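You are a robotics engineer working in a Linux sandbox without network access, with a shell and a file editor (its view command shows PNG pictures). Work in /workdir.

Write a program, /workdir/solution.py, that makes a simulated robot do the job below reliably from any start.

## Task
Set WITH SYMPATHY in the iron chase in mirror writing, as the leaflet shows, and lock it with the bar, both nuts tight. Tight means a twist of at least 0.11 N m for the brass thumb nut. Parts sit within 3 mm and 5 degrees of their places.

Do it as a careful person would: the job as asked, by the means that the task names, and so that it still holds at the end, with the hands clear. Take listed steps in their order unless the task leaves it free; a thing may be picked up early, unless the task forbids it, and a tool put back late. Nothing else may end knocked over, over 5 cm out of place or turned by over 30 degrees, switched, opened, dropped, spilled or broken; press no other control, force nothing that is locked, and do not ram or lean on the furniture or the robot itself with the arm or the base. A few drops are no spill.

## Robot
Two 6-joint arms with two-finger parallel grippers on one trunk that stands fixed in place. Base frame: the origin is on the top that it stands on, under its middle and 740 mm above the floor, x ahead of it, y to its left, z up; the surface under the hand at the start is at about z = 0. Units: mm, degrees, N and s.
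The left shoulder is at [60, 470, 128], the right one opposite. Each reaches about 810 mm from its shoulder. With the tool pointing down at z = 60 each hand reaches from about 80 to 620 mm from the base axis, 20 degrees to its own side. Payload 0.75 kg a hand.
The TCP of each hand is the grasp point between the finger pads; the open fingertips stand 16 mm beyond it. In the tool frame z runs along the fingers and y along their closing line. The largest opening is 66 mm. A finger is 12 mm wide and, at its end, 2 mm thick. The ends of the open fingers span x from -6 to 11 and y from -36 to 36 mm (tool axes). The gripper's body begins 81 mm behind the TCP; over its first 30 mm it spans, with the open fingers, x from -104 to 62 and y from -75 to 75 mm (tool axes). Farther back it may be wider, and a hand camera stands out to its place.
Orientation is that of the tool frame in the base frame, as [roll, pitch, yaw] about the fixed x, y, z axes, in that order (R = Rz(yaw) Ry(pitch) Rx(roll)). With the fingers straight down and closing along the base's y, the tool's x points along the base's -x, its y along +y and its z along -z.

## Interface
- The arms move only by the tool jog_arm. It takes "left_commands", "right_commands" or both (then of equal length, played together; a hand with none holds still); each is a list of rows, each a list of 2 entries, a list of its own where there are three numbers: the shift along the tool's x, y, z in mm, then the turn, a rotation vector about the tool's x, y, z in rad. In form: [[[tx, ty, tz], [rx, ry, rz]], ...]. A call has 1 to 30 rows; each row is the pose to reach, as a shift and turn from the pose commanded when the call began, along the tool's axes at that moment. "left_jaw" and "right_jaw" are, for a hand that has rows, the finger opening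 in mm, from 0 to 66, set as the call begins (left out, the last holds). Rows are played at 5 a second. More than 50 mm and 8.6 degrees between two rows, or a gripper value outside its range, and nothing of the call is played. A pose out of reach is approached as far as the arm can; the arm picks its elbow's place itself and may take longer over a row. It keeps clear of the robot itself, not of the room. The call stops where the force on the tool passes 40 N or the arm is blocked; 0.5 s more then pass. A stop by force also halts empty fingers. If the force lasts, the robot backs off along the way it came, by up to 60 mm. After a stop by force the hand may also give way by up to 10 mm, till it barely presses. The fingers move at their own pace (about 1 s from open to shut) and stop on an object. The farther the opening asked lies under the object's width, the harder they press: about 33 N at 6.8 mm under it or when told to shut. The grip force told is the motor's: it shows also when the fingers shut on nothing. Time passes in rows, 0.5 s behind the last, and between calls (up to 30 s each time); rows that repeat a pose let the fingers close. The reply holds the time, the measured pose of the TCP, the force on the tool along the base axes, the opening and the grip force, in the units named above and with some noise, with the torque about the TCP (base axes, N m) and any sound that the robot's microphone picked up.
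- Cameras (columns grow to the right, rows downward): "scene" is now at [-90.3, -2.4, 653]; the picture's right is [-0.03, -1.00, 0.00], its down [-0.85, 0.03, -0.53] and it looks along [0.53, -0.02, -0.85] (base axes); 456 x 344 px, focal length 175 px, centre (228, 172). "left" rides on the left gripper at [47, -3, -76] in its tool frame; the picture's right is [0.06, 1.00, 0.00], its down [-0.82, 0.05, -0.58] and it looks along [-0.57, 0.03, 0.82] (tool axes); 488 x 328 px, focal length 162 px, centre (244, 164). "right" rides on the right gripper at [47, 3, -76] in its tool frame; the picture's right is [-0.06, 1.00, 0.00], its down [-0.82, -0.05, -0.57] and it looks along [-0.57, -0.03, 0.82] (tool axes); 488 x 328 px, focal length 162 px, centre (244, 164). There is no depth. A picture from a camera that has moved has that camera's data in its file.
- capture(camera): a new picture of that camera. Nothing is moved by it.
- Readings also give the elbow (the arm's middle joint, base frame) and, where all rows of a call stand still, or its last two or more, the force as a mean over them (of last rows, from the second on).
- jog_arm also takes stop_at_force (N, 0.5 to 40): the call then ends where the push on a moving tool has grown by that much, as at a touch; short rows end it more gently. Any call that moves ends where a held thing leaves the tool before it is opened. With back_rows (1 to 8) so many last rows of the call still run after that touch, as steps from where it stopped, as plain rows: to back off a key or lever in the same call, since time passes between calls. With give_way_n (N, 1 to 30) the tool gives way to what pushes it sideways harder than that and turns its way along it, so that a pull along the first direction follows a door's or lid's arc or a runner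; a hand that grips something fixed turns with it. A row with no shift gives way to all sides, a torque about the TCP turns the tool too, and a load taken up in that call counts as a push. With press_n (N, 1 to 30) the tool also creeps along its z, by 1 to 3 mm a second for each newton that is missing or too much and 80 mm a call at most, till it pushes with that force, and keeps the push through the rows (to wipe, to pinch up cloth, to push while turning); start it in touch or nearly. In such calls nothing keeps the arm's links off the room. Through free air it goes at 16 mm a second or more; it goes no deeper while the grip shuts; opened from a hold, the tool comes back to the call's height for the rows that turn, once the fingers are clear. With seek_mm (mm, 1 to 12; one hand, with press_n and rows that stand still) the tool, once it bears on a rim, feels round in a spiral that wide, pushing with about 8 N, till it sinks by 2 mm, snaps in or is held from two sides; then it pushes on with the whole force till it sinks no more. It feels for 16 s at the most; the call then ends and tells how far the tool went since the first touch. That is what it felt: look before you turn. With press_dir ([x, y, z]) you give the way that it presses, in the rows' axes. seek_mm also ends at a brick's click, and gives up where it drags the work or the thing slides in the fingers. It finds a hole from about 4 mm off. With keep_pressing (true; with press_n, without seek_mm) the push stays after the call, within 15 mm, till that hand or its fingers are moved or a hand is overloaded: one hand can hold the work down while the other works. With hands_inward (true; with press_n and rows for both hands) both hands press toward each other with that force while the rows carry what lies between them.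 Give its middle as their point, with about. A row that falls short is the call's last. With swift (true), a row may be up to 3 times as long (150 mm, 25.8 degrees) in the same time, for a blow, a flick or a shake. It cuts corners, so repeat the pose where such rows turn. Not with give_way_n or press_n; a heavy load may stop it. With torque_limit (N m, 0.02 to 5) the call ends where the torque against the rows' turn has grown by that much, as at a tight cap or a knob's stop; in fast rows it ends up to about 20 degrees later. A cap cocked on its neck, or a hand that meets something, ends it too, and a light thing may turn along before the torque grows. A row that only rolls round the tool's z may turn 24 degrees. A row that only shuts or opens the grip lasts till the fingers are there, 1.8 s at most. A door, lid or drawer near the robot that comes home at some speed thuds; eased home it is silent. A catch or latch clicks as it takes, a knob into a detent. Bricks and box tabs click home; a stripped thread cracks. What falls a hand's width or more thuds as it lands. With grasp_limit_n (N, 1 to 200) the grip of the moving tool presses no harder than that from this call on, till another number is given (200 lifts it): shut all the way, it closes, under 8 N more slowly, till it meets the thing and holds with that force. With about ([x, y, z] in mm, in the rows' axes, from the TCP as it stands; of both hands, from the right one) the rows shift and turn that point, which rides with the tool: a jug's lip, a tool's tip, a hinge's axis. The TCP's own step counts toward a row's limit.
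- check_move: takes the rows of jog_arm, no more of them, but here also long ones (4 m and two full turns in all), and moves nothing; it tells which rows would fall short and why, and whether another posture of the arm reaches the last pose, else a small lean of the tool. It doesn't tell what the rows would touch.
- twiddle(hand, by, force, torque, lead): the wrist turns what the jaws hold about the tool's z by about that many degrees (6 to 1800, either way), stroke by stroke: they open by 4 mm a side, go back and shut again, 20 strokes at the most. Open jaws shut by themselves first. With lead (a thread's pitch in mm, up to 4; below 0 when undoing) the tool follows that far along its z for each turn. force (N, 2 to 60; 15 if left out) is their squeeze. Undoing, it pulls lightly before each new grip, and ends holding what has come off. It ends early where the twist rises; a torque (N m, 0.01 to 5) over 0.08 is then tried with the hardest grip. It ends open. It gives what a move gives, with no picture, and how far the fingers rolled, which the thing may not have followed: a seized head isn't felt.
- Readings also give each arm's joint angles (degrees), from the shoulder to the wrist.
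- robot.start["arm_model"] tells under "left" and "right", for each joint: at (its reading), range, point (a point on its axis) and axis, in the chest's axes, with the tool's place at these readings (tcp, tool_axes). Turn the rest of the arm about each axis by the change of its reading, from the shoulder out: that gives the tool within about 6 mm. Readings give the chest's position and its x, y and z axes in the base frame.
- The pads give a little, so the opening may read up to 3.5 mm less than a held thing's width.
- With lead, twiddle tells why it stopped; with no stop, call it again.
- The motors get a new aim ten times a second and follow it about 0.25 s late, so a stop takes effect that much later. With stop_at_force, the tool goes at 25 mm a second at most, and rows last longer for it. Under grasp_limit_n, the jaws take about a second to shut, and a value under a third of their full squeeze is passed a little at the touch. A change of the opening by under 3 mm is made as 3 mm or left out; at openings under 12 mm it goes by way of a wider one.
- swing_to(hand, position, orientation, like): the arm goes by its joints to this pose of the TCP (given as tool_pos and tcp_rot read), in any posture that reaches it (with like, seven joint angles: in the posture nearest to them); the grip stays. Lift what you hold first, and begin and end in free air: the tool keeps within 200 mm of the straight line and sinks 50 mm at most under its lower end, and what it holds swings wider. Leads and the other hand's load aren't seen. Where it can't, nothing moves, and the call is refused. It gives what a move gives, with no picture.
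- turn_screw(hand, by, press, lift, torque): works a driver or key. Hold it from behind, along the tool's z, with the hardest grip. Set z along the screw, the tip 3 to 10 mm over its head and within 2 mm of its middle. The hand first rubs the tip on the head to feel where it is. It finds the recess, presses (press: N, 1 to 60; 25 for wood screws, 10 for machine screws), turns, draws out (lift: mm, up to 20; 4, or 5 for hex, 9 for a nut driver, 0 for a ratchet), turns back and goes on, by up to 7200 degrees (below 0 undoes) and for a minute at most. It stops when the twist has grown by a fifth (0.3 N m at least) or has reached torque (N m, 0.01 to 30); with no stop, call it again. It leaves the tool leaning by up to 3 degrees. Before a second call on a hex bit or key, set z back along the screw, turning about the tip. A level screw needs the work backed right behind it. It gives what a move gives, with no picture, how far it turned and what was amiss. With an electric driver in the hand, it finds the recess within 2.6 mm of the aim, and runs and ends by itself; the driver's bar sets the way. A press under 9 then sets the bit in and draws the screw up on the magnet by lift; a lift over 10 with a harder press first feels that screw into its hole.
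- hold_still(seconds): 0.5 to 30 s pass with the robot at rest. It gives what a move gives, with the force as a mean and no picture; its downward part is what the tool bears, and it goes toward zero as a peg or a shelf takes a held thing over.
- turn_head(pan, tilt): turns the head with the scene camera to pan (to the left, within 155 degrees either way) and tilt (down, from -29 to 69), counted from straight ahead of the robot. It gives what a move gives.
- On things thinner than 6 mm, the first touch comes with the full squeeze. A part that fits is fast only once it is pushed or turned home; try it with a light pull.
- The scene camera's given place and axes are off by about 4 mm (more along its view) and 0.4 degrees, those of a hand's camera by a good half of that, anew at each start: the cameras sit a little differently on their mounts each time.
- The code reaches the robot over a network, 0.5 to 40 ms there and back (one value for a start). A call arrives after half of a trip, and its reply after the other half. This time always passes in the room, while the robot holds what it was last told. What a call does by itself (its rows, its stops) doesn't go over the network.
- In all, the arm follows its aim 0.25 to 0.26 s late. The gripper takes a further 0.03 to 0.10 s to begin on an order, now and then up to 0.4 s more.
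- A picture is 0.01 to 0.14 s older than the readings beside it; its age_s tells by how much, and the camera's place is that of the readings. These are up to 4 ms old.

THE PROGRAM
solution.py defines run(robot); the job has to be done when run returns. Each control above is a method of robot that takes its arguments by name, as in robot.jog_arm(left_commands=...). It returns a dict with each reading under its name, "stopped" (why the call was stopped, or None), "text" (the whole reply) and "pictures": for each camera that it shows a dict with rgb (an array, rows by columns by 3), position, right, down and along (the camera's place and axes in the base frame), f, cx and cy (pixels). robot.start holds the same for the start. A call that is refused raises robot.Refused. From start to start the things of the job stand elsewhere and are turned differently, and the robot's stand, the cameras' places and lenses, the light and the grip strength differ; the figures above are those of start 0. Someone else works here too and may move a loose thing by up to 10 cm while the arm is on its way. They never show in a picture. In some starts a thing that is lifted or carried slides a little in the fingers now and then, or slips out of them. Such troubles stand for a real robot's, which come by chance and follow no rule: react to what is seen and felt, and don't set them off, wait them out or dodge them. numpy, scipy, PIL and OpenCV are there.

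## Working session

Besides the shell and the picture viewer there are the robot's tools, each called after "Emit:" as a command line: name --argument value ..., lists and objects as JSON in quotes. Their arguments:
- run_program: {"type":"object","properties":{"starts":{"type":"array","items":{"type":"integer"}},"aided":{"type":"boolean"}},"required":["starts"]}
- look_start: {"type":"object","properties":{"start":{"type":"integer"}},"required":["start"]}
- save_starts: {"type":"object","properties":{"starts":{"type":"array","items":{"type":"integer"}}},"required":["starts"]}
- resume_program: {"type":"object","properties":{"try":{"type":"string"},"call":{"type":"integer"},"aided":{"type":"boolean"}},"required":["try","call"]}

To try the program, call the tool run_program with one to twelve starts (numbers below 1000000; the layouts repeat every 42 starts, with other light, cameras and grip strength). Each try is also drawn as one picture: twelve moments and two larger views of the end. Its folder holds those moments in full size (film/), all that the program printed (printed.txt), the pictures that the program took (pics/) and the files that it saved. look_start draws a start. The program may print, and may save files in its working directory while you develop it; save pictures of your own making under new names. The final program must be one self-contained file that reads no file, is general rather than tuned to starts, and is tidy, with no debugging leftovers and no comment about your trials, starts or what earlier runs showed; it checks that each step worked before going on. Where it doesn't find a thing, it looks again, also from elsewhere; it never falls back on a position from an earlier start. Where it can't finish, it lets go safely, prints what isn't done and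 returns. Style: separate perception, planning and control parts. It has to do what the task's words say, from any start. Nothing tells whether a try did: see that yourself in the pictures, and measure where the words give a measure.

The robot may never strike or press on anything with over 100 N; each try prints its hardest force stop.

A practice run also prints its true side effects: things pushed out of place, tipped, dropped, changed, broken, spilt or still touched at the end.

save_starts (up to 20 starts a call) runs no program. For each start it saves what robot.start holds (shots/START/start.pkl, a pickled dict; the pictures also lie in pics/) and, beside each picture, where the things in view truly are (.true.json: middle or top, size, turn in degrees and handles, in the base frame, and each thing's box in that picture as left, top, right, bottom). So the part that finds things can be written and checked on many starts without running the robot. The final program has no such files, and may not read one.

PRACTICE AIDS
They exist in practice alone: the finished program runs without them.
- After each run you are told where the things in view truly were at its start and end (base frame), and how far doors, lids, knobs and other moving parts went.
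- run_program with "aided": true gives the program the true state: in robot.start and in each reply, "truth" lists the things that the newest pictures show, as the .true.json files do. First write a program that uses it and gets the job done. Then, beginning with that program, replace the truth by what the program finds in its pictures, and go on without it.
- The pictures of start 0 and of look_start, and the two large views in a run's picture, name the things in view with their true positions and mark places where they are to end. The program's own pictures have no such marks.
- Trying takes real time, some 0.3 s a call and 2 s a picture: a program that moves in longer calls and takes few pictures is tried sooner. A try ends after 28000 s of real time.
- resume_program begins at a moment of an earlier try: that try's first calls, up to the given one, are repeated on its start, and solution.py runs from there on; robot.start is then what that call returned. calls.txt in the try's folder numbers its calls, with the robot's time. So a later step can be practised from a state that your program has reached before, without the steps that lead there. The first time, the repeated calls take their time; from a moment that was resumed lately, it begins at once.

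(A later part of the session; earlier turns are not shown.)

Emit:
run_program --starts '[182,224,212,219,199,200,202,223,228,193,205,190]' --aided true

```text
start 182: the program ran to its end; ended at 996 s after 814 calls; force stops 0; side effects: none; picture: runs/037_start182/film.png
truly, at the start (base frame, mm): iron chase middle [298.0, 35.0, 26.0], turned -90.0 degrees; butterfly block middle [182.0, -143.0, 18.0], turned -162.0 degrees; letter w block middle [189.0, 311.0, 19.0], turned 127.0 degrees; letter i block middle [409.0, -181.0, 23.0], turned -32.0 degrees; letter t block middle [268.0, 302.0, 23.0], turned 71.0 degrees; letter h block middle [158.0, -363.0, 12.0], turned 111.0 degrees; butterfly block middle [313.0, 419.0, 23.0], turned 25.0 degrees; letter s block middle [215.0, 247.0, 23.0], turned -76.0 degrees; letter y block middle [425.0, -251.0, 23.0], turned 137.0 degrees; letter m block middle [432.0, 229.0, 23.0], turned -125.0 degrees; letter p block middle [278.0, -313.0, 23.0], turned -10.0 degrees; letter a block middle [240.0, 451.0, 17.0], turned -159.0 degrees; letter t block middle [514.0, -244.0, 10.0], turned -149.0 degrees; letter h block middle [328.0, 271.0, 23.0], turned 7.0 degrees; letter y block middle [227.0, -308.0, 23.0], turned 52.0 degrees; spacing strip middle [400.0, 378.0, 18.0], turned -94.0 degrees
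truly, at the end (base frame, mm): iron chase middle [297.0, 35.0, 26.0], turned -91.0 degrees; butterfly block middle [335.0, 97.0, 29.0], turned -91.0 degrees; letter w block middle [334.0, 7.0, 29.0], turned -91.0 degrees; letter i block middle [334.0, 28.0, 29.0], turned -91.0 degrees; letter t block middle [334.0, 43.0, 29.0], turned -91.0 degrees; letter h block middle [291.0, 88.0, 29.0], turned -91.0 degrees; butterfly block middle [334.0, -29.0, 29.0], turned -91.0 degrees; letter s block middle [289.0, -42.0, 29.0], turned -91.0 degrees; letter y block middle [290.0, -23.0, 29.0], turned -91.0 degrees; letter m block middle [290.0, 1.0, 29.0], turned -91.0 degrees; letter p block middle [290.0, 25.0, 29.0], turned -91.0 degrees; letter a block middle [290.0, 46.0, 29.0], turned -91.0 degrees; letter t block middle [290.0, 67.0, 29.0], turned -91.0 degrees; letter h block middle [334.0, 64.0, 29.0], turned -91.0 degrees; letter y block middle [291.0, 109.0, 29.0], turned -91.0 degrees; spacing strip middle [312.0, 34.0, 24.0], turned 89.0 degrees
Set and locked.

start 224: the program ran to its end; ended at 985 s after 811 calls; force stops 0; side effects: none; picture: runs/037_start224/film.png
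truly, at the start (base frame, mm): iron chase middle [297.0, 35.0, 26.0], turned -90.0 degrees; butterfly block middle [182.0, -143.0, 18.0], turned -162.0 degrees; letter w block middle [189.0, 311.0, 19.0], turned 127.0 degrees; letter i block middle [409.0, -181.0, 23.0], turned -32.0 degrees; letter t block middle [268.0, 302.0, 23.0], turned 71.0 degrees; letter h block middle [158.0, -363.0, 12.0], turned 111.0 degrees; butterfly block middle [313.0, 419.0, 23.0], turned 25.0 degrees; letter s block middle [215.0, 247.0, 23.0], turned -76.0 degrees; letter y block middle [425.0, -251.0, 23.0], turned 137.0 degrees; letter m block middle [432.0, 229.0, 23.0], turned -125.0 degrees; letter p block middle [278.0, -313.0, 23.0], turned -10.0 degrees; letter a block middle [240.0, 451.0, 17.0], turned -159.0 degrees; letter t block middle [514.0, -243.0, 10.0], turned -149.0 degrees; letter h block middle [328.0, 271.0, 23.0], turned 7.0 degrees; letter y block middle [227.0, -308.0, 23.0], turned 52.0 degrees; spacing strip middle [400.0, 378.0, 18.0], turned -94.0 degrees
truly, at the end (base frame, mm): iron chase middle [297.0, 35.0, 26.0], turned -90.0 degrees; butterfly block middle [335.0, 98.0, 29.0], turned -90.0 degrees; letter w block middle [334.0, 8.0, 29.0], turned -90.0 degrees; letter i block middle [334.0, 28.0, 29.0], turned -90.0 degrees; letter t block middle [335.0, 44.0, 29.0], turned -90.0 degrees; letter h block middle [291.0, 88.0, 29.0], turned -90.0 degrees; butterfly block middle [334.0, -29.0, 29.0], turned -90.0 degrees; letter s block middle [290.0, -42.0, 29.0], turned -90.0 degrees; letter y block middle [291.0, 110.0, 29.0], turned -90.0 degrees; letter m block middle [290.0, 1.0, 29.0], turned -90.0 degrees; letter p block middle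 [290.0, 25.0, 29.0], turned -90.0 degrees; letter a block middle [291.0, 47.0, 29.0], turned -90.0 degrees; letter t block middle [291.0, 68.0, 29.0], turned -90.0 degrees; letter h block middle [335.0, 64.0, 29.0], turned -90.0 degrees; letter y block middle [290.0, -23.0, 29.0], turned -90.0 degrees; spacing strip middle [312.0, 34.0, 24.0], turned 90.0 degrees
Set and locked.

start 212: the program ran to its end; ended at 1110 s after 886 calls; force stops 0; side effects: none; picture: runs/037_start212/film.png
truly, at the start (base frame, mm): iron chase middle [297.0, 85.0, 26.0], turned -90.0 degrees; butterfly block middle [225.0, -70.0, 23.0], turned 57.0 degrees; letter w block middle [189.0, 371.0, 19.0], turned 113.0 degrees; letter i block middle [346.0, -82.0, 23.0], turned -171.0 degrees; letter t block middle [431.0, 324.0, 23.0], turned -94.0 degrees; letter h block middle [154.0, -67.0, 12.0], turned 143.0 degrees; butterfly block middle [180.0, 437.0, 12.0], turned 88.0 degrees; letter s block middle [284.0, 234.0, 23.0], turned -26.0 degrees; letter y block middle [292.0, -233.0, 23.0], turned -156.0 degrees; letter m block middle [334.0, 274.0, 23.0], turned -79.0 degrees; letter p block middle [170.0, -245.0, 12.0], turned 84.0 degrees; letter a block middle [187.0, 507.0, 12.0], turned -6.0 degrees; letter t block middle [502.0, -168.0, 10.0], turned 4.0 degrees; letter h block middle [218.0, 292.0, 23.0], turned -161.0 degrees; letter y block middle [248.0, -345.0, 11.0], turned 39.0 degrees; spacing strip middle [381.0, 435.0, 18.0], turned -111.0 degrees
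truly, at the end (base frame, mm): iron chase middle [298.0, 84.0, 26.0], turned -90.0 degrees; butterfly block middle [336.0, 20.0, 29.0], turned -90.0 degrees; letter w block middle [336.0, 57.0, 29.0], turned -90.0 degrees; letter i block middle [335.0, 78.0, 29.0], turned 90.0 degrees; letter t block middle [335.0, 93.0, 29.0], turned -90.0 degrees; letter h block middle [291.0, 138.0, 29.0], turned -90.0 degrees; butterfly block middle [335.0, 147.0, 29.0], turned -90.0 degrees; letter s block middle [291.0, 7.0, 29.0], turned -90.0 degrees; letter y block middle [291.0, 27.0, 29.0], turned -90.0 degrees; letter m block middle [291.0, 51.0, 29.0], turned -90.0 degrees; letter p block middle [291.0, 74.0, 29.0], turned -90.0 degrees; letter a block middle [291.0, 96.0, 29.0], turned -90.0 degrees; letter t block middle [291.0, 117.0, 29.0], turned -90.0 degrees; letter h block middle [335.0, 114.0, 29.0], turned -90.0 degrees; letter y block middle [291.0, 159.0, 29.0], turned -90.0 degrees; spacing strip middle [313.0, 84.0, 24.0], turned -90.0 degrees
Set and locked.

start 219: the program ran to its end; ended at 1201 s after 1046 calls; force stops 0; side effects: none; picture: runs/037_start219/film.png
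truly, at the start (base frame, mm): iron chase middle [298.0, -15.0, 26.0], turned -90.0 degrees; butterfly block middle [251.0, -408.0, 23.0], turned 58.0 degrees; letter w block middle [171.0, 281.0, 12.0], turned -128.0 degrees; letter i block middle [286.0, -208.0, 23.0], turned -14.0 degrees; letter t block middle [172.0, 120.0, 15.0], turned 65.0 degrees; letter h block middle [248.0, -171.0, 23.0], turned 10.0 degrees; butterfly block middle [186.0, 358.0, 19.0], turned 156.0 degrees; letter s block middle [301.0, 254.0, 23.0], turned -35.0 degrees; letter y block middle [338.0, -306.0, 23.0], turned 7.0 degrees; letter m block middle [287.0, 175.0, 23.0], turned -2.0 degrees; letter p block middle [183.0, -408.0, 12.0], turned -28.0 degrees; letter a block middle [262.0, 375.0, 23.0], turned 93.0 degrees; letter t block middle [497.0, -257.0, 17.0], turned -68.0 degrees; letter h block middle [241.0, 242.0, 23.0], turned -128.0 degrees; letter y block middle [206.0, -291.0, 23.0], turned 30.0 degrees; spacing strip middle [388.0, 375.0, 18.0], turned 171.0 degrees
truly, at the end (base frame, mm): iron chase middle [299.0, -15.0, 26.0], turned -91.0 degrees; butterfly block middle [336.0, -79.0, 29.0], turned -91.0 degrees; letter w block middle [336.0, -43.0, 29.0], turned -91.0 degrees; letter i block middle [336.0, -22.0, 29.0], turned -91.0 degrees; letter t block middle [293.0, 17.0, 29.0], turned -91.0 degrees; letter h block middle [293.0, 38.0, 29.0], turned -91.0 degrees; butterfly block middle [337.0, 47.0, 29.0], turned -91.0 degrees; letter s block middle [291.0, -92.0, 29.0], turned -91.0 degrees; letter y block middle [292.0, -73.0, 29.0], turned -91.0 degrees; letter m block middle [292.0, -49.0, 29.0], turned -91.0 degrees; letter p block middle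 [292.0, -25.0, 29.0], turned -91.0 degrees; letter a block middle [293.0, -4.0, 29.0], turned -91.0 degrees; letter t block middle [337.0, -7.0, 29.0], turned -91.0 degrees; letter h block middle [337.0, 14.0, 29.0], turned -91.0 degrees; letter y block middle [293.0, 60.0, 29.0], turned -91.0 degrees; spacing strip middle [270.0, -15.0, 24.0], turned -91.0 degrees
Set and locked.

start 199: the program ran to its end; ended at 1127 s after 904 calls; force stops 0; side effects: none; picture: runs/037_start199/film.png
truly, at the start (base frame, mm): iron chase middle [298.0, -15.0, 26.0], turned -90.0 degrees; butterfly block middle [209.0, -163.0, 23.0], turned -104.0 degrees; letter w block middle [245.0, 274.0, 23.0], turned -91.0 degrees; letter i block middle [287.0, -156.0, 23.0], turned -170.0 degrees; letter t block middle [206.0, 82.0, 23.0], turned 171.0 degrees; letter h block middle [159.0, -328.0, 12.0], turned 155.0 degrees; butterfly block middle [156.0, 305.0, 12.0], turned -125.0 degrees; letter s block middle [293.0, 141.0, 23.0], turned -90.0 degrees; letter y block middle [428.0, -356.0, 23.0], turned -147.0 degrees; letter m block middle [203.0, 158.0, 23.0], turned -176.0 degrees; letter p block middle [155.0, -382.0, 12.0], turned 156.0 degrees; letter a block middle [233.0, 362.0, 23.0], turned 44.0 degrees; letter t block middle [503.0, -286.0, 10.0], turned -154.0 degrees; letter h block middle [245.0, 207.0, 23.0], turned -82.0 degrees; letter y block middle [266.0, -329.0, 23.0], turned 45.0 degrees; spacing strip middle [417.0, 294.0, 18.0], turned 49.0 degrees
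truly, at the end (base frame, mm): iron chase middle [297.0, -16.0, 26.0], turned -90.0 degrees; butterfly block middle [335.0, -80.0, 29.0], turned -90.0 degrees; letter w block middle [335.0, -43.0, 29.0], turned -90.0 degrees; letter i block middle [335.0, -23.0, 29.0], turned 90.0 degrees; letter t block middle [335.0, -7.0, 29.0], turned -90.0 degrees; letter h block middle [291.0, 37.0, 29.0], turned -90.0 degrees; butterfly block middle [335.0, 48.0, 29.0], turned -90.0 degrees; letter s block middle [291.0, -93.0, 29.0], turned -90.0 degrees; letter y block middle [291.0, 59.0, 29.0], turned -90.0 degrees; letter m block middle [291.0, -50.0, 29.0], turned -90.0 degrees; letter p block middle [291.0, -26.0, 29.0], turned -90.0 degrees; letter a block middle [291.0, -5.0, 29.0], turned -90.0 degrees; letter t block middle [291.0, 16.0, 29.0], turned -90.0 degrees; letter h block middle [335.0, 13.0, 29.0], turned -90.0 degrees; letter y block middle [291.0, -74.0, 29.0], turned -90.0 degrees; spacing strip middle [269.0, -17.0, 24.0], turned 90.0 degrees
Set and locked.

start 200: the program ran to its end; ended at 1108 s after 912 calls; force stops 0; side effects: none; picture: runs/037_start200/film.png
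truly, at the start (base frame, mm): iron chase middle [298.0, 35.0, 26.0], turned -90.0 degrees; butterfly block middle [181.0, -29.0, 18.0], turned -51.0 degrees; letter w block middle [214.0, 340.0, 23.0], turned -157.0 degrees; letter i block middle [277.0, -112.0, 23.0], turned -153.0 degrees; letter t block middle [316.0, 275.0, 23.0], turned 72.0 degrees; letter h block middle [155.0, -366.0, 12.0], turned -92.0 degrees; butterfly block middle [228.0, 450.0, 17.0], turned 0.0 degrees; letter s block middle [318.0, 169.0, 23.0], turned -119.0 degrees; letter y block middle [478.0, -232.0, 23.0], turned 111.0 degrees; letter m block middle [422.0, 269.0, 23.0], turned -82.0 degrees; letter p block middle [253.0, -351.0, 23.0], turned 126.0 degrees; letter a block middle [163.0, 349.0, 12.0], turned 71.0 degrees; letter t block middle [355.0, -360.0, 23.0], turned 123.0 degrees; letter h block middle [296.0, 216.0, 23.0], turned -47.0 degrees; letter y block middle [181.0, -149.0, 12.0], turned 120.0 degrees; spacing strip middle [394.0, 399.0, 18.0], turned -28.0 degrees
truly, at the end (base frame, mm): iron chase middle [298.0, 34.0, 26.0], turned -90.0 degrees; butterfly block middle [335.0, -30.0, 29.0], turned -90.0 degrees; letter w block middle [335.0, 7.0, 29.0], turned -90.0 degrees; letter i block middle [335.0, 28.0, 29.0], turned 90.0 degrees; letter t block middle [335.0, 43.0, 29.0], turned -90.0 degrees; letter h block middle [291.0, 87.0, 29.0], turned -90.0 degrees; butterfly block middle [335.0, 97.0, 29.0], turned -90.0 degrees; letter s block middle [291.0, -43.0, 29.0], turned -90.0 degrees; letter y block middle [291.0, -23.0, 29.0], turned -90.0 degrees; letter m block middle [291.0, 1.0, 29.0], turned -90.0 degrees; letter p block middle [291.0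, 24.0, 29.0], turned -90.0 degrees; letter a block middle [291.0, 46.0, 29.0], turned -90.0 degrees; letter t block middle [291.0, 67.0, 29.0], turned -90.0 degrees; letter h block middle [335.0, 64.0, 29.0], turned -90.0 degrees; letter y block middle [291.0, 109.0, 29.0], turned -90.0 degrees; spacing strip middle [313.0, 34.0, 24.0], turned 90.0 degrees
Set and locked.

start 202: the program ran to its end; ended at 958 s after 761 calls; force stops 0; side effects: none; picture: runs/037_start202/film.png
truly, at the start (base frame, mm): iron chase middle [298.0, -15.0, 26.0], turned -90.0 degrees; butterfly block middle [174.0, -373.0, 12.0], turned -170.0 degrees; letter w block middle [345.0, 363.0, 23.0], turned 145.0 degrees; letter i block middle [363.0, -165.0, 23.0], turned 56.0 degrees; letter t block middle [423.0, 222.0, 23.0], turned -108.0 degrees; letter h block middle [180.0, -53.0, 12.0], turned 41.0 degrees; butterfly block middle [310.0, 303.0, 23.0], turned -12.0 degrees; letter s block middle [226.0, 117.0, 23.0], turned 173.0 degrees; letter y block middle [389.0, -271.0, 23.0], turned 51.0 degrees; letter m block middle [329.0, 234.0, 23.0], turned -137.0 degrees; letter p block middle [175.0, -249.0, 12.0], turned 173.0 degrees; letter a block middle [180.0, 335.0, 12.0], turned 125.0 degrees; letter t block middle [342.0, -271.0, 23.0], turned 29.0 degrees; letter h block middle [174.0, 229.0, 11.0], turned -160.0 degrees; letter y block middle [169.0, -312.0, 12.0], turned -156.0 degrees; spacing strip middle [460.0, 287.0, 18.0], turned 171.0 degrees
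truly, at the end (base frame, mm): iron chase middle [298.0, -15.0, 26.0], turned -90.0 degrees; butterfly block middle [336.0, 48.0, 29.0], turned -90.0 degrees; letter w block middle [335.0, -43.0, 29.0], turned -90.0 degrees; letter i block middle [335.0, -22.0, 29.0], turned -90.0 degrees; letter t block middle [335.0, -7.0, 29.0], turned -90.0 degrees; letter h block middle [335.0, 14.0, 29.0], turned -90.0 degrees; butterfly block middle [335.0, -79.0, 29.0], turned -90.0 degrees; letter s block middle [291.0, -92.0, 29.0], turned -90.0 degrees; letter y block middle [291.0, -73.0, 29.0], turned -90.0 degrees; letter m block middle [291.0, -49.0, 29.0], turned -91.0 degrees; letter p block middle [291.0, -25.0, 29.0], turned -90.0 degrees; letter a block middle [291.0, -4.0, 29.0], turned -90.0 degrees; letter t block middle [291.0, 17.0, 29.0], turned -90.0 degrees; letter h block middle [292.0, 38.0, 29.0], turned -90.0 degrees; letter y block middle [292.0, 60.0, 29.0], turned -90.0 degrees; spacing strip middle [269.0, -15.0, 24.0], turned -90.0 degrees
Set and locked.

start 223: the program ran to its end; ended at 1320 s after 1090 calls; force stops 0; side effects: none; picture: runs/037_start223/film.png
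truly, at the start (base frame, mm): iron chase middle [297.0, 35.0, 26.0], turned -90.0 degrees; butterfly block middle [179.0, -154.0, 18.0], turned -57.0 degrees; letter w block middle [188.0, 310.0, 18.0], turned -174.0 degrees; letter i block middle [310.0, -151.0, 23.0], turned -96.0 degrees; letter t block middle [168.0, 200.0, 10.0], turned 143.0 degrees; letter h block middle [158.0, -232.0, 12.0], turned 60.0 degrees; butterfly block middle [181.0, 388.0, 18.0], turned -128.0 degrees; letter s block middle [301.0, 165.0, 23.0], turned -110.0 degrees; letter y block middle [467.0, -240.0, 23.0], turned 71.0 degrees; letter m block middle [306.0, 210.0, 23.0], turned -73.0 degrees; letter p block middle [251.0, -396.0, 10.0], turned 102.0 degrees; letter a block middle [249.0, 425.0, 23.0], turned -17.0 degrees; letter t block middle [312.0, -332.0, 23.0], turned -66.0 degrees; letter h block middle [176.0, 102.0, 11.0], turned 24.0 degrees; letter y block middle [187.0, -347.0, 18.0], turned 46.0 degrees; spacing strip middle [444.0, 314.0, 18.0], turned -88.0 degrees
truly, at the end (base frame, mm): iron chase middle [298.0, 35.0, 26.0], turned -90.0 degrees; butterfly block middle [335.0, -30.0, 29.0], turned -90.0 degrees; letter w block middle [335.0, 7.0, 29.0], turned -90.0 degrees; letter i block middle [335.0, 28.0, 29.0], turned -90.0 degrees; letter t block middle [291.0, 67.0, 29.0], turned -91.0 degrees; letter h block middle [335.0, 64.0, 29.0], turned -90.0 degrees; butterfly block middle [335.0, 97.0, 29.0], turned -90.0 degrees; letter s block middle [290.0, -43.0, 29.0], turned -90.0 degrees; letter y block middle [290.0, -23.0, 29.0], turned -90.0 degrees; letter m block middle [291.0, 1.0, 29.0], turned -90.0 degrees; letter p block middle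 [291.0, 24.0, 29.0], turned -90.0 degrees; letter a block middle [291.0, 46.0, 29.0], turned -90.0 degrees; letter t block middle [335.0, 43.0, 29.0], turned -90.0 degrees; letter h block middle [291.0, 88.0, 29.0], turned -90.0 degrees; letter y block middle [291.0, 109.0, 29.0], turned -90.0 degrees; spacing strip middle [313.0, 34.0, 24.0], turned 90.0 degrees
Set and locked.

start 228: the program ran to its end; ended at 1028 s after 843 calls; force stops 0; side effects: none; picture: runs/037_start228/film.png
truly, at the start (base frame, mm): iron chase middle [298.0, 235.0, 26.0], turned -90.0 degrees; butterfly block middle [177.0, -15.0, 12.0], turned 101.0 degrees; letter w block middle [202.0, 536.0, 23.0], turned 121.0 degrees; letter i block middle [468.0, 34.0, 23.0], turned -61.0 degrees; letter t block middle [423.0, 374.0, 23.0], turned 131.0 degrees; letter h block middle [162.0, 79.0, 12.0], turned -82.0 degrees; butterfly block middle [254.0, 596.0, 23.0], turned 127.0 degrees; letter s block middle [426.0, 494.0, 23.0], turned 81.0 degrees; letter y block middle [382.0, -157.0, 23.0], turned 91.0 degrees; letter m block middle [360.0, 473.0, 23.0], turned -40.0 degrees; letter p block middle [171.0, 151.0, 12.0], turned -30.0 degrees; letter a block middle [188.0, 592.0, 18.0], turned 124.0 degrees; letter t block middle [389.0, -27.0, 23.0], turned 116.0 degrees; letter h block middle [348.0, 379.0, 23.0], turned -155.0 degrees; letter y block middle [203.0, -157.0, 23.0], turned 82.0 degrees; spacing strip middle [438.0, 593.0, 18.0], turned -148.0 degrees
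truly, at the end (base frame, mm): iron chase middle [297.0, 235.0, 26.0], turned -90.0 degrees; butterfly block middle [335.0, 298.0, 29.0], turned -90.0 degrees; letter w block middle [335.0, 207.0, 29.0], turned -90.0 degrees; letter i block middle [335.0, 228.0, 29.0], turned -90.0 degrees; letter t block middle [335.0, 243.0, 29.0], turned -90.0 degrees; letter h block middle [291.0, 288.0, 29.0], turned -90.0 degrees; butterfly block middle [335.0, 171.0, 29.0], turned -90.0 degrees; letter s block middle [290.0, 158.0, 29.0], turned -90.0 degrees; letter y block middle [291.0, 309.0, 29.0], turned -90.0 degrees; letter m block middle [291.0, 201.0, 29.0], turned -90.0 degrees; letter p block middle [291.0, 225.0, 29.0], turned -90.0 degrees; letter a block middle [291.0, 246.0, 29.0], turned -90.0 degrees; letter t block middle [291.0, 267.0, 29.0], turned -90.0 degrees; letter h block middle [335.0, 264.0, 29.0], turned -90.0 degrees; letter y block middle [291.0, 177.0, 29.0], turned -90.0 degrees; spacing strip middle [313.0, 234.0, 24.0], turned -90.0 degrees
Set and locked.

start 193: the program ran to its end; ended at 1287 s after 995 calls; force stops 0; side effects: none; picture: runs/037_start193/film.png
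truly, at the start (base frame, mm): iron chase middle [288.0, 34.0, 26.0], turned 90.0 degrees; butterfly block middle [178.0, -181.0, 12.0], turned 84.0 degrees; letter w block middle [146.0, 333.0, 12.0], turned 123.0 degrees; letter i block middle [416.0, -162.0, 23.0], turned 176.0 degrees; letter t block middle [426.0, 234.0, 23.0], turned 14.0 degrees; letter h block middle [232.0, -354.0, 23.0], turned 57.0 degrees; butterfly block middle [302.0, 353.0, 23.0], turned -2.0 degrees; letter s block middle [249.0, 173.0, 23.0], turned 104.0 degrees; letter y block middle [454.0, -212.0, 23.0], turned -12.0 degrees; letter m block middle [246.0, 290.0, 23.0], turned 7.0 degrees; letter p block middle [162.0, -36.0, 12.0], turned 150.0 degrees; letter a block middle [242.0, 425.0, 23.0], turned -103.0 degrees; letter t block middle [346.0, -250.0, 23.0], turned 85.0 degrees; letter h block middle [205.0, 231.0, 23.0], turned -52.0 degrees; letter y block middle [172.0, -254.0, 12.0], turned 6.0 degrees; spacing strip middle [397.0, 375.0, 18.0], turned -88.0 degrees
truly, at the end (base frame, mm): iron chase middle [287.0, 34.0, 26.0], turned 90.0 degrees; butterfly block middle [250.0, -30.0, 29.0], turned 90.0 degrees; letter w block middle [250.0, 61.0, 29.0], turned 90.0 degrees; letter i block middle [250.0, 41.0, 29.0], turned 90.0 degrees; letter t block middle [250.0, 25.0, 29.0], turned 90.0 degrees; letter h block middle [250.0, 5.0, 29.0], turned 90.0 degrees; butterfly block middle [250.0, 98.0, 29.0], turned 90.0 degrees; letter s block middle [294.0, 111.0, 29.0], turned 90.0 degrees; letter y block middle [294.0, 91.0, 29.0], turned 90.0 degrees; letter m block middle [294.0, 67.0, 29.0], turned 90.0 degrees; letter p block middle [294.0, 44.0, 29.0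], turned 90.0 degrees; letter a block middle [294.0, 22.0, 29.0], turned 90.0 degrees; letter t block middle [294.0, 1.0, 29.0], turned 90.0 degrees; letter h block middle [294.0, -19.0, 29.0], turned 90.0 degrees; letter y block middle [294.0, -41.0, 29.0], turned 90.0 degrees; spacing strip middle [272.0, 34.0, 24.0], turned -90.0 degrees
Set and locked.

start 205: the program ran to its end; ended at 916 s after 724 calls; force stops 0; side effects: none; picture: runs/037_start205/film.png
truly, at the start (base frame, mm): iron chase middle [284.0, -76.0, 26.0], turned -78.0 degrees; butterfly block middle [157.0, -291.0, 12.0], turned -114.0 degrees; letter w block middle [170.0, 229.0, 12.0], turned 143.0 degrees; letter i block middle [430.0, -213.0, 23.0], turned 140.0 degrees; letter t block middle [419.0, 105.0, 23.0], turned 156.0 degrees; letter h block middle [217.0, -248.0, 23.0], turned 49.0 degrees; butterfly block middle [251.0, 322.0, 23.0], turned 6.0 degrees; letter s block middle [300.0, 129.0, 23.0], turned -113.0 degrees; letter y block middle [414.0, -288.0, 23.0], turned 23.0 degrees; letter m block middle [272.0, 201.0, 23.0], turned 82.0 degrees; letter p block middle [166.0, -65.0, 12.0], turned 46.0 degrees; letter a block middle [176.0, 317.0, 12.0], turned -152.0 degrees; letter t block middle [460.0, -349.0, 23.0], turned -50.0 degrees; letter h block middle [369.0, 77.0, 23.0], turned 141.0 degrees; letter y block middle [178.0, -358.0, 12.0], turned -155.0 degrees; spacing strip middle [458.0, 195.0, 18.0], turned -3.0 degrees
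truly, at the end (base frame, mm): iron chase middle [284.0, -77.0, 26.0], turned -79.0 degrees; butterfly block middle [334.0, -132.0, 29.0], turned -79.0 degrees; letter w block middle [326.0, -96.0, 29.0], turned -79.0 degrees; letter i block middle [322.0, -76.0, 29.0], turned 101.0 degrees; letter t block middle [271.0, -46.0, 29.0], turned -79.0 degrees; letter h block middle [315.0, -41.0, 29.0], turned -79.0 degrees; butterfly block middle [308.0, -7.0, 29.0], turned -79.0 degrees; letter s block middle [293.0, -154.0, 29.0], turned -79.0 degrees; letter y block middle [289.0, -134.0, 29.0], turned -79.0 degrees; letter m block middle [285.0, -111.0, 29.0], turned -79.0 degrees; letter p block middle [280.0, -88.0, 29.0], turned -79.0 degrees; letter a block middle [276.0, -67.0, 29.0], turned -79.0 degrees; letter t block middle [319.0, -61.0, 29.0], turned -79.0 degrees; letter h block middle [267.0, -26.0, 29.0], turned -79.0 degrees; letter y block middle [263.0, -5.0, 29.0], turned -79.0 degrees; spacing strip middle [256.0, -82.0, 24.0], turned -79.0 degrees
Set and locked.

start 190: the program ran to its end; ended at 978 s after 800 calls; force stops 0; side effects: none; picture: runs/037_start190/film.png
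truly, at the start (base frame, mm): iron chase middle [298.0, 235.0, 26.0], turned -90.0 degrees; butterfly block middle [206.0, -29.0, 23.0], turned 137.0 degrees; letter w block middle [318.0, 651.0, 17.0], turned 0.0 degrees; letter i block middle [285.0, 76.0, 23.0], turned 15.0 degrees; letter t block middle [337.0, 430.0, 23.0], turned 169.0 degrees; letter h block middle [176.0, 169.0, 12.0], turned 168.0 degrees; butterfly block middle [184.0, 659.0, 12.0], turned -116.0 degrees; letter s block middle [380.0, 438.0, 23.0], turned 168.0 degrees; letter y block middle [427.0, -9.0, 23.0], turned -51.0 degrees; letter m block middle [313.0, 504.0, 23.0], turned -109.0 degrees; letter p block middle [218.0, 69.0, 23.0], turned 37.0 degrees; letter a block middle [228.0, 604.0, 23.0], turned -1.0 degrees; letter t block middle [436.0, -75.0, 23.0], turned -147.0 degrees; letter h block middle [214.0, 430.0, 23.0], turned -43.0 degrees; letter y block middle [156.0, 43.0, 12.0], turned -82.0 degrees; spacing strip middle [432.0, 517.0, 18.0], turned -25.0 degrees
truly, at the end (base frame, mm): iron chase middle [298.0, 234.0, 26.0], turned -90.0 degrees; butterfly block middle [336.0, 298.0, 29.0], turned -90.0 degrees; letter w block middle [336.0, 207.0, 29.0], turned -90.0 degrees; letter i block middle [336.0, 227.0, 29.0], turned 90.0 degrees; letter t block middle [336.0, 243.0, 29.0], turned -90.0 degrees; letter h block middle [336.0, 263.0, 29.0], turned -90.0 degrees; butterfly block middle [336.0, 170.0, 29.0], turned -90.0 degrees; letter s block middle [292.0, 157.0, 29.0], turned -90.0 degrees; letter y block middle [292.0, 176.0, 29.0], turned -90.0 degrees; letter m block middle [292.0, 200.0, 29.0], turned -90.0 degrees; letter p block middle [292.0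, 224.0, 29.0], turned -90.0 degrees; letter a block middle [292.0, 245.0, 29.0], turned -90.0 degrees; letter t block middle [292.0, 266.0, 29.0], turned -90.0 degrees; letter h block middle [292.0, 287.0, 29.0], turned -90.0 degrees; letter y block middle [292.0, 308.0, 29.0], turned -90.0 degrees; spacing strip middle [314.0, 234.0, 24.0], turned 90.0 degrees
Set and locked.
```

```bash
cd /workdir && grep leaflet runs/037*/dev.txt | cut -c1-120; dev/ov.sh 37 | cut -c1-220; sed -n 1,274p src/20_shapes.py
```

```text
runs/037_start182/dev.txt:leaflet -170.0 282.0
runs/037_start190/dev.txt:leaflet -258.0 202.0
runs/037_start193/dev.txt:leaflet -218.0 234.0
runs/037_start199/dev.txt:leaflet -206.0 258.0
runs/037_start200/dev.txt:leaflet -210.0 242.0
runs/037_start202/dev.txt:leaflet -250.0 214.0
runs/037_start205/dev.txt:leaflet -234.0 230.0
runs/037_start212/dev.txt:leaflet -222.0 238.0
runs/037_start219/dev.txt:leaflet -150.0 302.0
runs/037_start223/dev.txt:leaflet -138.0 322.0
runs/037_start224/dev.txt:leaflet -170.0 286.0
runs/037_start228/dev.txt:leaflet -194.0 266.0
182 L14 home=18 t=985 cpu=34 moves=24 relays=5 studies=4 close=0 pecks=3 mend [] search[ T] | 1x the right arm was stopped: stopped in row 3 (rig
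190 L22 home=18 t=968 cpu=33 moves=24 relays=3 studies=1 close=0 pecks=3 mend [] [] [] search[ bar] | 1x the left arm was stopped: stopped in row 6 (left | 1x the left arm was stopped: stopped in row 4 (left
193 L25 home=18 t=1270 cpu=46 moves=31 relays=4 studies=2 close=0 pecks=3 mend [] [1, 3] [1, 2, 3] [] [] [] [] search[ I T strip] | 1x the right arm was stopped: stopped in row 7 (rig | 1x the H met something on its way 
199 L31 home=18 t=1107 cpu=38 moves=25 relays=4 studies=3 close=0 pecks=10 mend [] [] search[ S] | 1x the S was not where it had been seen
200 L32 home=18 t=1098 cpu=36 moves=25 relays=4 studies=2 close=0 pecks=3 mend [] [] search[ butterfly] | 1x the butterfly was not where it had been seen
202 L34 home=18 t=945 cpu=31 moves=22 relays=3 studies=1 close=0 pecks=3 mend [] search[]
205 L37 home=18 t=903 cpu=32 moves=21 relays=0 studies=1 close=0 pecks=3 mend [] [] search[ H nut] | 1x the H was not where it had been seen | 1x the left arm was stopped: stopped in row 4 (left
212 L2 home=18 t=1100 cpu=40 moves=27 relays=7 studies=3 close=0 pecks=6 mend [] [] search[]
219 L9 home=18 t=1187 cpu=39 moves=26 relays=4 studies=3 close=0 pecks=3 mend [] [] [] [] [] search[] | 3x the butterfly does not fit in its row
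223 L13 home=18 t=1310 cpu=46 moves=32 relays=10 studies=10 close=0 pecks=3 mend [] [] [] [] [] search[ butterfly A] | 1x the left arm was stopped: stopped in row 9 (left | 1x the butterfly does not fit in its row | 1x t
224 L14 home=18 t=975 cpu=32 moves=25 relays=5 studies=2 close=0 pecks=3 mend [] search[ butterfly] | 1x the butterfly was not where it had been seen
228 L18 home=18 t=1020 cpu=33 moves=25 relays=6 studies=3 close=0 pecks=4 mend [15] [] search[]


MAT_HALF = np.array([139.0, 399.0])
MAT_TOP = 11.0
GRID_PITCH = 20.0

HIDDEN, MAT, PLAIN, STEEL, WOOD, BRASS = range(6)
ANY_TINT, REDDER, YELLOWER, DARKER = np.array([[0, 0, 0], [1, -1, 0], [0.5, 0.5, -1], [-0.3, -0.3, -0.3]])

# Sizes are those of the outlines in a picture; the rounded edges make the wood a little larger than that.
BLOCK_DEPTH, BLOCK_HEIGHT, GLYPH_HEIGHT, ROUNDING = 29.8, 23.0, 2.4, 0.25
BLOCK_WIDTHS = {'butterfly': 44.4, 'W': 28.9, 'I': 11.7, 'T': 18.9, 'H': 21.9,
                'S': 17.9, 'Y': 20.85, 'M': 27.0, 'P': 19.5, 'A': 22.85}
ROWS = (['butterfly', *'WITH', 'butterfly'], [*'SYMPATHY'])

# The mirrored glyphs as x, y pairs, clockwise, holes counter-clockwise; of a symmetric one the right half.
GLYPHS = {
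    'butterfly': ['1.8 5.1 7.5 8.5 12.7 9.9 17.4 10.1 19.7 8.4 18.7 5.7 13.7 1.7 10.4 -2.7 9 -6.9 3 -9.4'],
    'W': ['2.1 12.2 5.7 -3.5 8.9 12.2 12.6 12.2 7.8 -12.2 3.5 -12.2 0.1 4'],
    'I': ['2.7 12.3 2.7 -12.3'],
    'T': ['8 12.5 8 8.4 2 8.4 2 -12.3'],
    'H': ['4.9 2.6 4.9 12.3 9.4 12.3 9.4 -12.3 4.9 -12.3 4.9 -1.8'],
    'Y': ['0.1 2.6 4.4 12.3 8.8 12.3 2 -2.2 2 -12.3'],
    'M': ['0.1 -5 5.6 12.2 11.7 12.2 11.7 -12.1 7.7 -12.1 7.7 5 1.7 -12.1'],
    'A': ['2.3 12.3 9.9 -12.3 5.6 -12.3 3.9 -6.4', '2.6 -2.1 0.1 6.5'],
    'S': ['-0.5 12.2 3.6 11.4 5.8 8.8 6.4 4.5 4.9 0.7 -2.2 -2.9 -3.6 -5.4 -2.4 -8 0.2 -8.6 2.2 -7.9 3.3 -5.5 7.1 -5.5 '
          '5.4 -10.3 1.3 -12.4 -4 -11.7 -6.7 -8.9 -7.6 -5 -6.1 -0.6 1.3 3.2 2.8 5.5 1.9 7.9 -1.5 8.4 -3.2 5.9 -6.8 5.9 '
          '-4.9 10.7'],
    'P': ['7.9 12.3 7.9 -12.3 3.8 -12.3 3.8 -3.2 -1.5 -3.2 -4.8 -2.3 -7.1 0.5 -7.9 4.6 -7.1 8.7 -4.8 11.5 -1.5 12.3',
          '3.8 8.2 -1.3 8.2 -3.2 6.8 -3.7 4.6 -3.2 2.3 -1.3 0.9 3.8 0.9'],
}

# The chase's x axis points to its closed wall; heights count from its middle.
CHASE_HALF = np.array([65.2, 99.1, 9.3])
CHASE_BACK, CHASE_SIDE, CHASE_FLOOR = 52.6, 86.4, -3.0
STUD_X, STUD_Y, STUD_TOP, THREAD = -47.5, 55.0, 20.7, 5.7
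STRIP_HALF = np.array([6.75, 85.25, 6.4])
BAR_HALF = np.array([11.0, 85.5, 7.5])
NUT_HALF = np.array([12.8, 12.8, 10.5])


def rectangle(x, y):
    return np.array([[x, y], [x, -y], [-x, -y], [-x, y]])


def circle(radius, sides, centre=(0, 0)):
    angles = np.arange(sides) * 2 * np.pi / sides
    return np.c_[np.sin(angles), np.cos(angles)] * radius / np.cos(np.pi / sides) ** 0.5 + centre


def edge(start, end, first, second, outward, tint, least=0.02):
    """Samples of an edge that shows where both normals face the eye, with more of the tint on its inner side."""
    length = np.linalg.norm(end - start)
    count = int(np.ceil(length / (2.5 + length / 40))) if length > 1 else 0
    places = (np.arange(count)[:, None] + 0.5) / max(count, 1)
    places = 0.5 + (places - 0.5) * max(1 - 1.5 / (length + 1e-9), 0)
    rest = np.r_[(end - start) / max(count, 1), first, second, outward, tint, least]
    return np.c_[start + (end - start) * places, np.tile(rest, (count, 1))]


def sides_of(polygon):
    corners = np.c_[polygon, np.zeros(len(polygon))]
    ends = np.roll(corners, -1, axis=0)
    normals = unit(np.cross(UP, ends - corners))
    return zip(corners, ends, normals, np.roll(normals, 1, axis=0))


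def prism(polygon, low, high, tint, crease=ANY_TINT):
    """The outline and the creases of an upright prism."""
    edges = []
    for start, end, side, before in sides_of(polygon):
        meetings = [(start + high * UP, end + high * UP, UP, side), (start + low * UP, end + low * UP, -UP, side),
                    (start + low * UP, start + high * UP, before, side)]
        for a, b, first, second in meetings:
            edges += [edge(a, b, first, -second, second, tint, 0), edge(a, b, -first, second, first, tint, 0)]
            if first @ second < 0.5:
                edges.append(edge(a, b, first, second, second, crease, 0.15))
    return edges


def relief(polygon, low, high, tint, up=UP):
    """The outline of a figure that stands out of a face, or lies in it."""
    return [edge(start + height * UP, end + height * UP, up, sign * side, side, tint, 0)
            for start, end, side, _ in sides_of(polygon) for height, sign in ((low, 1), (high, -1))]


class Shape:
    """A part's size, colour class, tone within that class (0 is dark), edges and solid boxes (centre and half size)."""

    def __init__(self, name, half, colour, tone, edges, boxes=None):
        self.name, self.half, self.colour, self.tone = name, np.array(half, float), colour, tone
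        self.boxes = np.array([(np.zeros(3), half)] if boxes is None else boxes, float)
        self.corners = lattice(*[(-1, 1)] * 3) * self.half
        self.edges = np.vstack(edges)


def block_shape(name):
    half = np.array([BLOCK_WIDTHS[name], BLOCK_DEPTH, BLOCK_HEIGHT]) / 2
    shoulder = half[2] - GLYPH_HEIGHT
    outlines = [np.array(text.split(), float).reshape(-1, 2) for text in GLYPHS[name]]
    outlines = [np.vstack([line, line[::-1] * (-1, 1)]) if line[:, 0].min() > 0 else line for line in outlines]
    edges = prism(rectangle(*half[:2]), -half[2], shoulder, YELLOWER)
    edges += [part for line in outlines for part in relief(line, shoulder, half[2], -YELLOWER)]
    shape = Shape(name, half, WOOD, 0.95, edges, [(-GLYPH_HEIGHT / 2 * UP, half - GLYPH_HEIGHT / 2 * UP)])
    canvas = np.zeros((32 * 8, 48 * 8), np.float32)
    cv2.fillPoly(canvas, [np.round((line + (24, 16)) * 8 - 0.5).astype(np.int32) for line in outlines], 1)
    shape.ink = cv2.resize(cv2.GaussianBlur(canvas, (0, 0), 10), (48, 32), interpolation=cv2.INTER_AREA).T.ravel()
    return shape


def chase_shape():
    x, y, z = CHASE_HALF
    rim = np.array([[x, y], [x, -y], [-x, -y], [-x, -CHASE_SIDE], [CHASE_BACK, -CHASE_SIDE],
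                    [CHASE_BACK, CHASE_SIDE], [-x, CHASE_SIDE], [-x, y]])
    edges = []
    for index, (start, end, side, _) in enumerate(sides_of(rim)):
        outer = index not in (3, 4, 5)
        edges += [edge(start + z * UP, end + z * UP, UP, -side, side, REDDER if outer else ANY_TINT),
                  edge(start + z * UP, end + z * UP, UP, side, side, ANY_TINT, 0.15)]
        foot = -z * UP if outer else CHASE_FLOOR * UP
        edges.append(edge(start + foot, end + foot, UP, side, side, ANY_TINT, 0.15))
    lip = np.array([[-x, -CHASE_SIDE, CHASE_FLOOR], [-x, CHASE_SIDE, CHASE_FLOOR]])
    edges.append(edge(*lip, UP, UP, np.array([-1, 0, 0]), ANY_TINT))
    wall = (y - CHASE_SIDE) / 2
    boxes = [((0, 0, (CHASE_FLOOR - z) / 2), (x, y, (CHASE_FLOOR + z) / 2)), ((x - wall, 0, 0), (wall, y, z))]
    for sign in (-1, 1):
        boxes += [((0, sign * (y - wall), 0), (x, wall, z)), ((STUD_X, sign * STUD_Y, STUD_TOP - 12), (3, 3, 12))]
    return Shape('chase', CHASE_HALF, STEEL, 0, edges, boxes)


def bar_shape():
    edges = prism(rectangle(*BAR_HALF[:2]), -BAR_HALF[2], BAR_HALF[2], ANY_TINT)
    for sign, face in itertools.product((-1, 1), (-1, 1)):
        edges += relief(circle(3.3, 10, (0, sign * STUD_Y)), face * BAR_HALF[2], face * BAR_HALF[2], DARKER, face * UP)
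    return Shape('bar', BAR_HALF, STEEL, 1, edges)


def nut_shape():
    radius, _, top = NUT_HALF
    edges = prism(circle(radius, 24), top - 12, top, YELLOWER, YELLOWER)
    edges += prism(circle(7, 16), -top, top - 12, ANY_TINT)
    for face in (-1, 1):
        edges += relief(circle(3, 10), face * top, face * top, DARKER, face * UP)
    head = [((0, 0, top - 6), (x * radius, y * radius, 6)) for x, y in ((1, 0.4), (0.75, 0.75), (0.4, 1))]
    return Shape('nut', NUT_HALF, BRASS, 1, edges, head + [((0, 0, 0), (5, 5, top))])


BLOCKS = {name: block_shape(name) for name in BLOCK_WIDTHS}
STRIP = Shape('strip', STRIP_HALF, WOOD, 0.38, prism(rectangle(*STRIP_HALF[:2]), -STRIP_HALF[2], STRIP_HALF[2], REDDER))
CHASE, BAR, NUT = chase_shape(), bar_shape(), nut_shape()

# A finger's outline as the hand camera sees it, in tool axes; y counts from the half opening.
TIP = np.array([3.8, 0.0, 16.1])
FINGER = np.array([[-17.1, 4.5, -28.9], [-1.25, 0.1, 16.1], [8.85, 0.1, 16.1], [8.85, 2.1, 15], [14.5, 14.55, -13],
                   [29, 16, -47.5], [29, 90, -47.5], [-9, 90, -90], [-40, 10, -90]])


def finger_outline(opening, side):
    return (FINGER + (0, opening / 2, 0)) * (1, side, 1)


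def fingers_shape(opening):
    edges = []
    for side in (-1, 1):
        outline = finger_outline(opening, side)
        for index, outward in ((0, (0, -side, 0)), (1, (0, -side, 0)), (3, (1, 0, 1))):
            edges.append(edge(*outline[index:index + 2], -UP, -UP, np.array(outward), DARKER))
    return Shape('fingers', np.zeros(3), HIDDEN, 0, edges)


class Part:
    """A thing of the job and its pose."""

    def __init__(self, shape, frame):
        self.shape, self.frame = shape, frame
        self.match = self.gain = self.support = 0.0
        self.views, self.information = [], None
        self.flat = self.set = self.sure = False
        self.studies = 0

    @property
    def centre(self):
        return self.frame[:3, 3]

    @property
    def corners(self):
        return apply(self.frame, self.shape.corners)

    def guess(self):
        """A copy that can be fitted without moving this part."""
        return Part(self.shape, self.frame)

    def solids(self):
        return [(self.frame @ shift(*centre), half) for centre, half in self.shape.boxes]


def box_points(low, high, spacing, radius):
    """Points on a box's surface, each with the room that it needs."""
    points = lattice(*[np.linspace(a, b, int(np.ceil((b - a) / spacing)) + 1) for a, b in zip(low, high)])
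    points = points[(np.isclose(points, low) | np.isclose(points, high)).any(1)]
    return np.c_[points, np.full(len(points), radius)]


@functools.lru_cache
def hand_points(opening):
    """The fingers at an opening, and the rail, camera, bracket and wrist behind them, in tool axes."""
    half = opening / 2
    finger = [box_points((-1.25 - 0.36 * back, half + 0.1 * back, TIP[2] - back),
                         (8.85 + 0.3 * back, half + 2 + 0.45 * back, TIP[2] - back + 1e-3), 4 + back / 4, back / 25)
              for back in (0, 3, 6, 10, 15, 20, 26, 33, 41, 50, 62)]
    finger = np.vstack(finger + [box_points((-28, half + 8, -81), (29, half + 40, -47), 20, 4)])
    body = [((-25, -77, -110), (25, 77, -81)), ((25, -25, -100), (65, 25, -76)),
            ((-110, -30, -150), (-55, 30, -102)), ((-40, -50, -220), (40, 50, -110))]
    return np.vstack([finger, finger * (1, -1, 1, 1)] + [box_points(low, high, 22, 6) for low, high in body])


def load_points(shape, held):
    points = box_points(-shape.half, shape.half, 12, 0)
    return np.c_[apply(held, points[:, :3]), points[:, 3]]


def clearance(tool, points, solids):
    """The least room between points that ride on the tool and the table or one of the solids."""
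    places = apply(tool, points[:, :3])
    least, low, high = (places[:, 2] - points[:, 3]).min(), places.min(0) - 20, places.max(0) + 20
    for frame, half in solids:
        extent = np.abs(frame[:3, :3]) @ half
        if (frame[:3, 3] + extent > low).all() and (frame[:3, 3] - extent < high).all():
            beyond = np.abs((places - frame[:3, 3]) @ frame[:3, :3]) - half
            least = min(least, (np.linalg.norm(np.maximum(beyond, 0), axis=1) - points[:, 3]).min())
    return least


MAT_SOLID = (shift(z=MAT_TOP / 2), np.r_[MAT_HALF + 1, MAT_TOP / 2])
LEAFLET_FACE, LEAFLET_SIZE = shift(175) @ pose(ry(27 * DEG)), (420, 297)
Slot = collections.namedtuple('Slot', 'shape frame spare')


def lay_out():
    """The parts' places in the chase in the leaflet's order, with the room left beside each."""
    slots, x, depth, width = [], CHASE_BACK, BLOCK_DEPTH + ROUNDING, 2 * (STRIP_HALF[0] + ROUNDING)
    for row in ROWS:
        y = -CHASE_SIDE
        for shape in map(BLOCKS.get, row):
            y += 2 * shape.half[0] + ROUNDING / 2
            middle = x - depth / 2, y - shape.half[0], CHASE_FLOOR + shape.half[2]
            slots.append(Slot(shape, pose(rz(-np.pi / 2), middle), CHASE_SIDE - y))
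        x -= depth + width
        slots.append(Slot(STRIP, shift(x + width / 2, 0, CHASE_FLOOR + STRIP_HALF[2]), x - STUD_X - 3))
    slots.append(Slot(BAR, shift(STUD_X, 0, CHASE_FLOOR + BAR_HALF[2]), 0))
    nut_height = CHASE_FLOOR + 2 * BAR_HALF[2] + NUT_HALF[2]
    return slots + [Slot(NUT, shift(STUD_X, y, nut_height), 0) for y in (-STUD_Y, STUD_Y)]


def symmetries(shape):
    step = 30 if shape is NUT else 180 if shape in (STRIP, BAR, BLOCKS['I']) else 360
    return [pose(rz(yaw * DEG)) for yaw in range(0, 360, step)]


def settled(shape, frame):
    """Of the poses in which a part looks the same, the one that has a face or its top most nearly level."""
    if shape in (STRIP, BAR):
        return min((frame @ pose(ry(angle * DEG)) for angle in range(0, 360, 90 if shape is STRIP else 180)), key=lean)
    if shape is NUT and abs(frame[2, 2]) < 0.9:
        return frame @ pose(rz(np.arctan2(frame[2, 1], frame[2, 0])))
    return frame


def within(part, chase):
    return (np.abs(apply(inverse(chase.frame), part.centre))[:2] < CHASE_HALF[:2]).all()


SLOTS = lay_out()
NEEDED = collections.Counter([CHASE] + [slot.shape for slot in SLOTS])
```

```bash
cd /workdir && cat dev/replay.py | head -50; grep -n "move 2 \|HOME 2 \|HOME 1 " runs/037_start200/dev.txt | cut -c1-200; ls runs/037_start200/pics | head -5; ls runs/037_start200/pics | wc -l; cat dev/crop.py | head -30
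```

```text
import sys,glob; sys.path.insert(0,'/workdir/dev')
from data import *
import sol
class End(Exception): pass
class Replay:
    class Refused(Exception): pass
    def __init__(s,d,stop=None):
        s.L=[e for e in load(d) if not e[0].startswith('note')]; s.start=s.L[0][2]; s.i=1; s.stop=stop
    def note(s,*a,**k): pass
    def __getattr__(s,name):
        def f(**k):
            if name=='check_move' and (s.i>=len(s.L) or not s.L[s.i][0].endswith('check_move')): return {'text':'ok'}
            while name!='check_move' and s.i<len(s.L) and s.L[s.i][0].endswith('check_move'): s.i+=1
            if s.i>=len(s.L) or (s.stop and s.i>=s.stop): raise End()
            n,_,r=s.L[s.i]; s.i+=1
            if n=='refused:'+name: raise s.Refused(r)
            if n!=name: raise End(f'diverged at {s.i}: {n} vs {name}')
            return r
        return f
def rundir(n,st=None): return sorted(glob.glob(f'/workdir/runs/{int(n):03d}_start{"*" if st is None else st}'))[0]
def views(d):
    L=load(d); V=[]; i=0
    for n,k,r in L:
        if not n.startswith('note'): i+=1
        if isinstance(r,dict) and 'clock' in r: clock=r['clock']
        if n=='capture': last=r['pictures'].get(k['camera'])
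        if n=='note:view':
            v=View(last['rgb'],k['frame'],k['lens']); v.__dict__.update({a:b for a,b in k.items() if a not in('frame','lens')}); v.call=i-1; v.clock=clock; V.append(v)
    cast={h:np.median([c for c in (v.colour_cast() for v in V if v.hand==h) if c is not None] or [np.ones(3)],0) for h in ('left','right')}
    for v in V: v.classify(cast[v.hand],v.mount,v.opening)
    return V
def pic(v,parts=(),s=2,labels=False,solids=[]):
    im=cv2.resize(PAL[v.labels] if labels else np.uint8(255*(v.rgb/255.)**.75),None,fx=s,fy=s,interpolation=cv2.INTER_CUBIC)
    for p in parts:
        for q in np.int32((v.project(apply(p.frame,visible_edges(v,p.shape.edges,p.frame,solids+(p.solids() if len(p.shape.boxes)>1 else []))[:,:3]))*s-.5)*8): cv2.circle(im,tuple(map(int,q)),8,(255,0,0),-1,cv2.LINE_AA,3)
    return im[::-1,::-1]
if __name__=='__main__':
    # replay.py run start t0 t1 [out] : pictures between two clock times
    V=[v for v in views(rundir(sys.argv[1],sys.argv[2])) if float(sys.argv[3])<=v.clock<=float(sys.argv[4])]
    print([(v.clock,v.kind,v.call) for v in V]); s=float(sys.argv[5]) if len(sys.argv)>5 else 1
    montage([pic(v,s=s) for v in V[:6]],2 if s>1 or len(V)<5 else 3,'/workdir/tmp/o.png')
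145:HOME 1 W [-0.3  -0.01 -0.    0.   -0.    0.09] t 151.9 cpu 17
146:move 2 I(-63.0,-146.8,22.5) y-153 t0 m0.86 g143 v7F right cost 1.1 open 44 tilt 10 roll 0 direct
162:HOME 2 I [-0.11  2.55 -0.    0.   -0.    0.53] t 184.8 cpu 17
000_left.json
000_left.png
000_right.json
000_right.png
000_scene.json
270
# crop.py run start t0 t1 [size] : central crops of pictures between two clock times, several runs separated by '/'
import sys; sys.path.insert(0,'/workdir/dev')
from replay import *
ims=[]
for a in ' '.join(sys.argv[1:]).split('/'):
    a=a.split()
    V=[v for v in views(rundir(a[0],a[1])) if float(a[2])<=v.clock<=float(a[3])]
    print([(v.clock,v.kind,v.call) for v in V])
    for v in V:
        im=pic(v,s=3); ims.append(im[3*70:3*250,3*124:3*364])
montage(ims[:6],2 if len(ims)<5 else 3,'/workdir/tmp/o.png')
```

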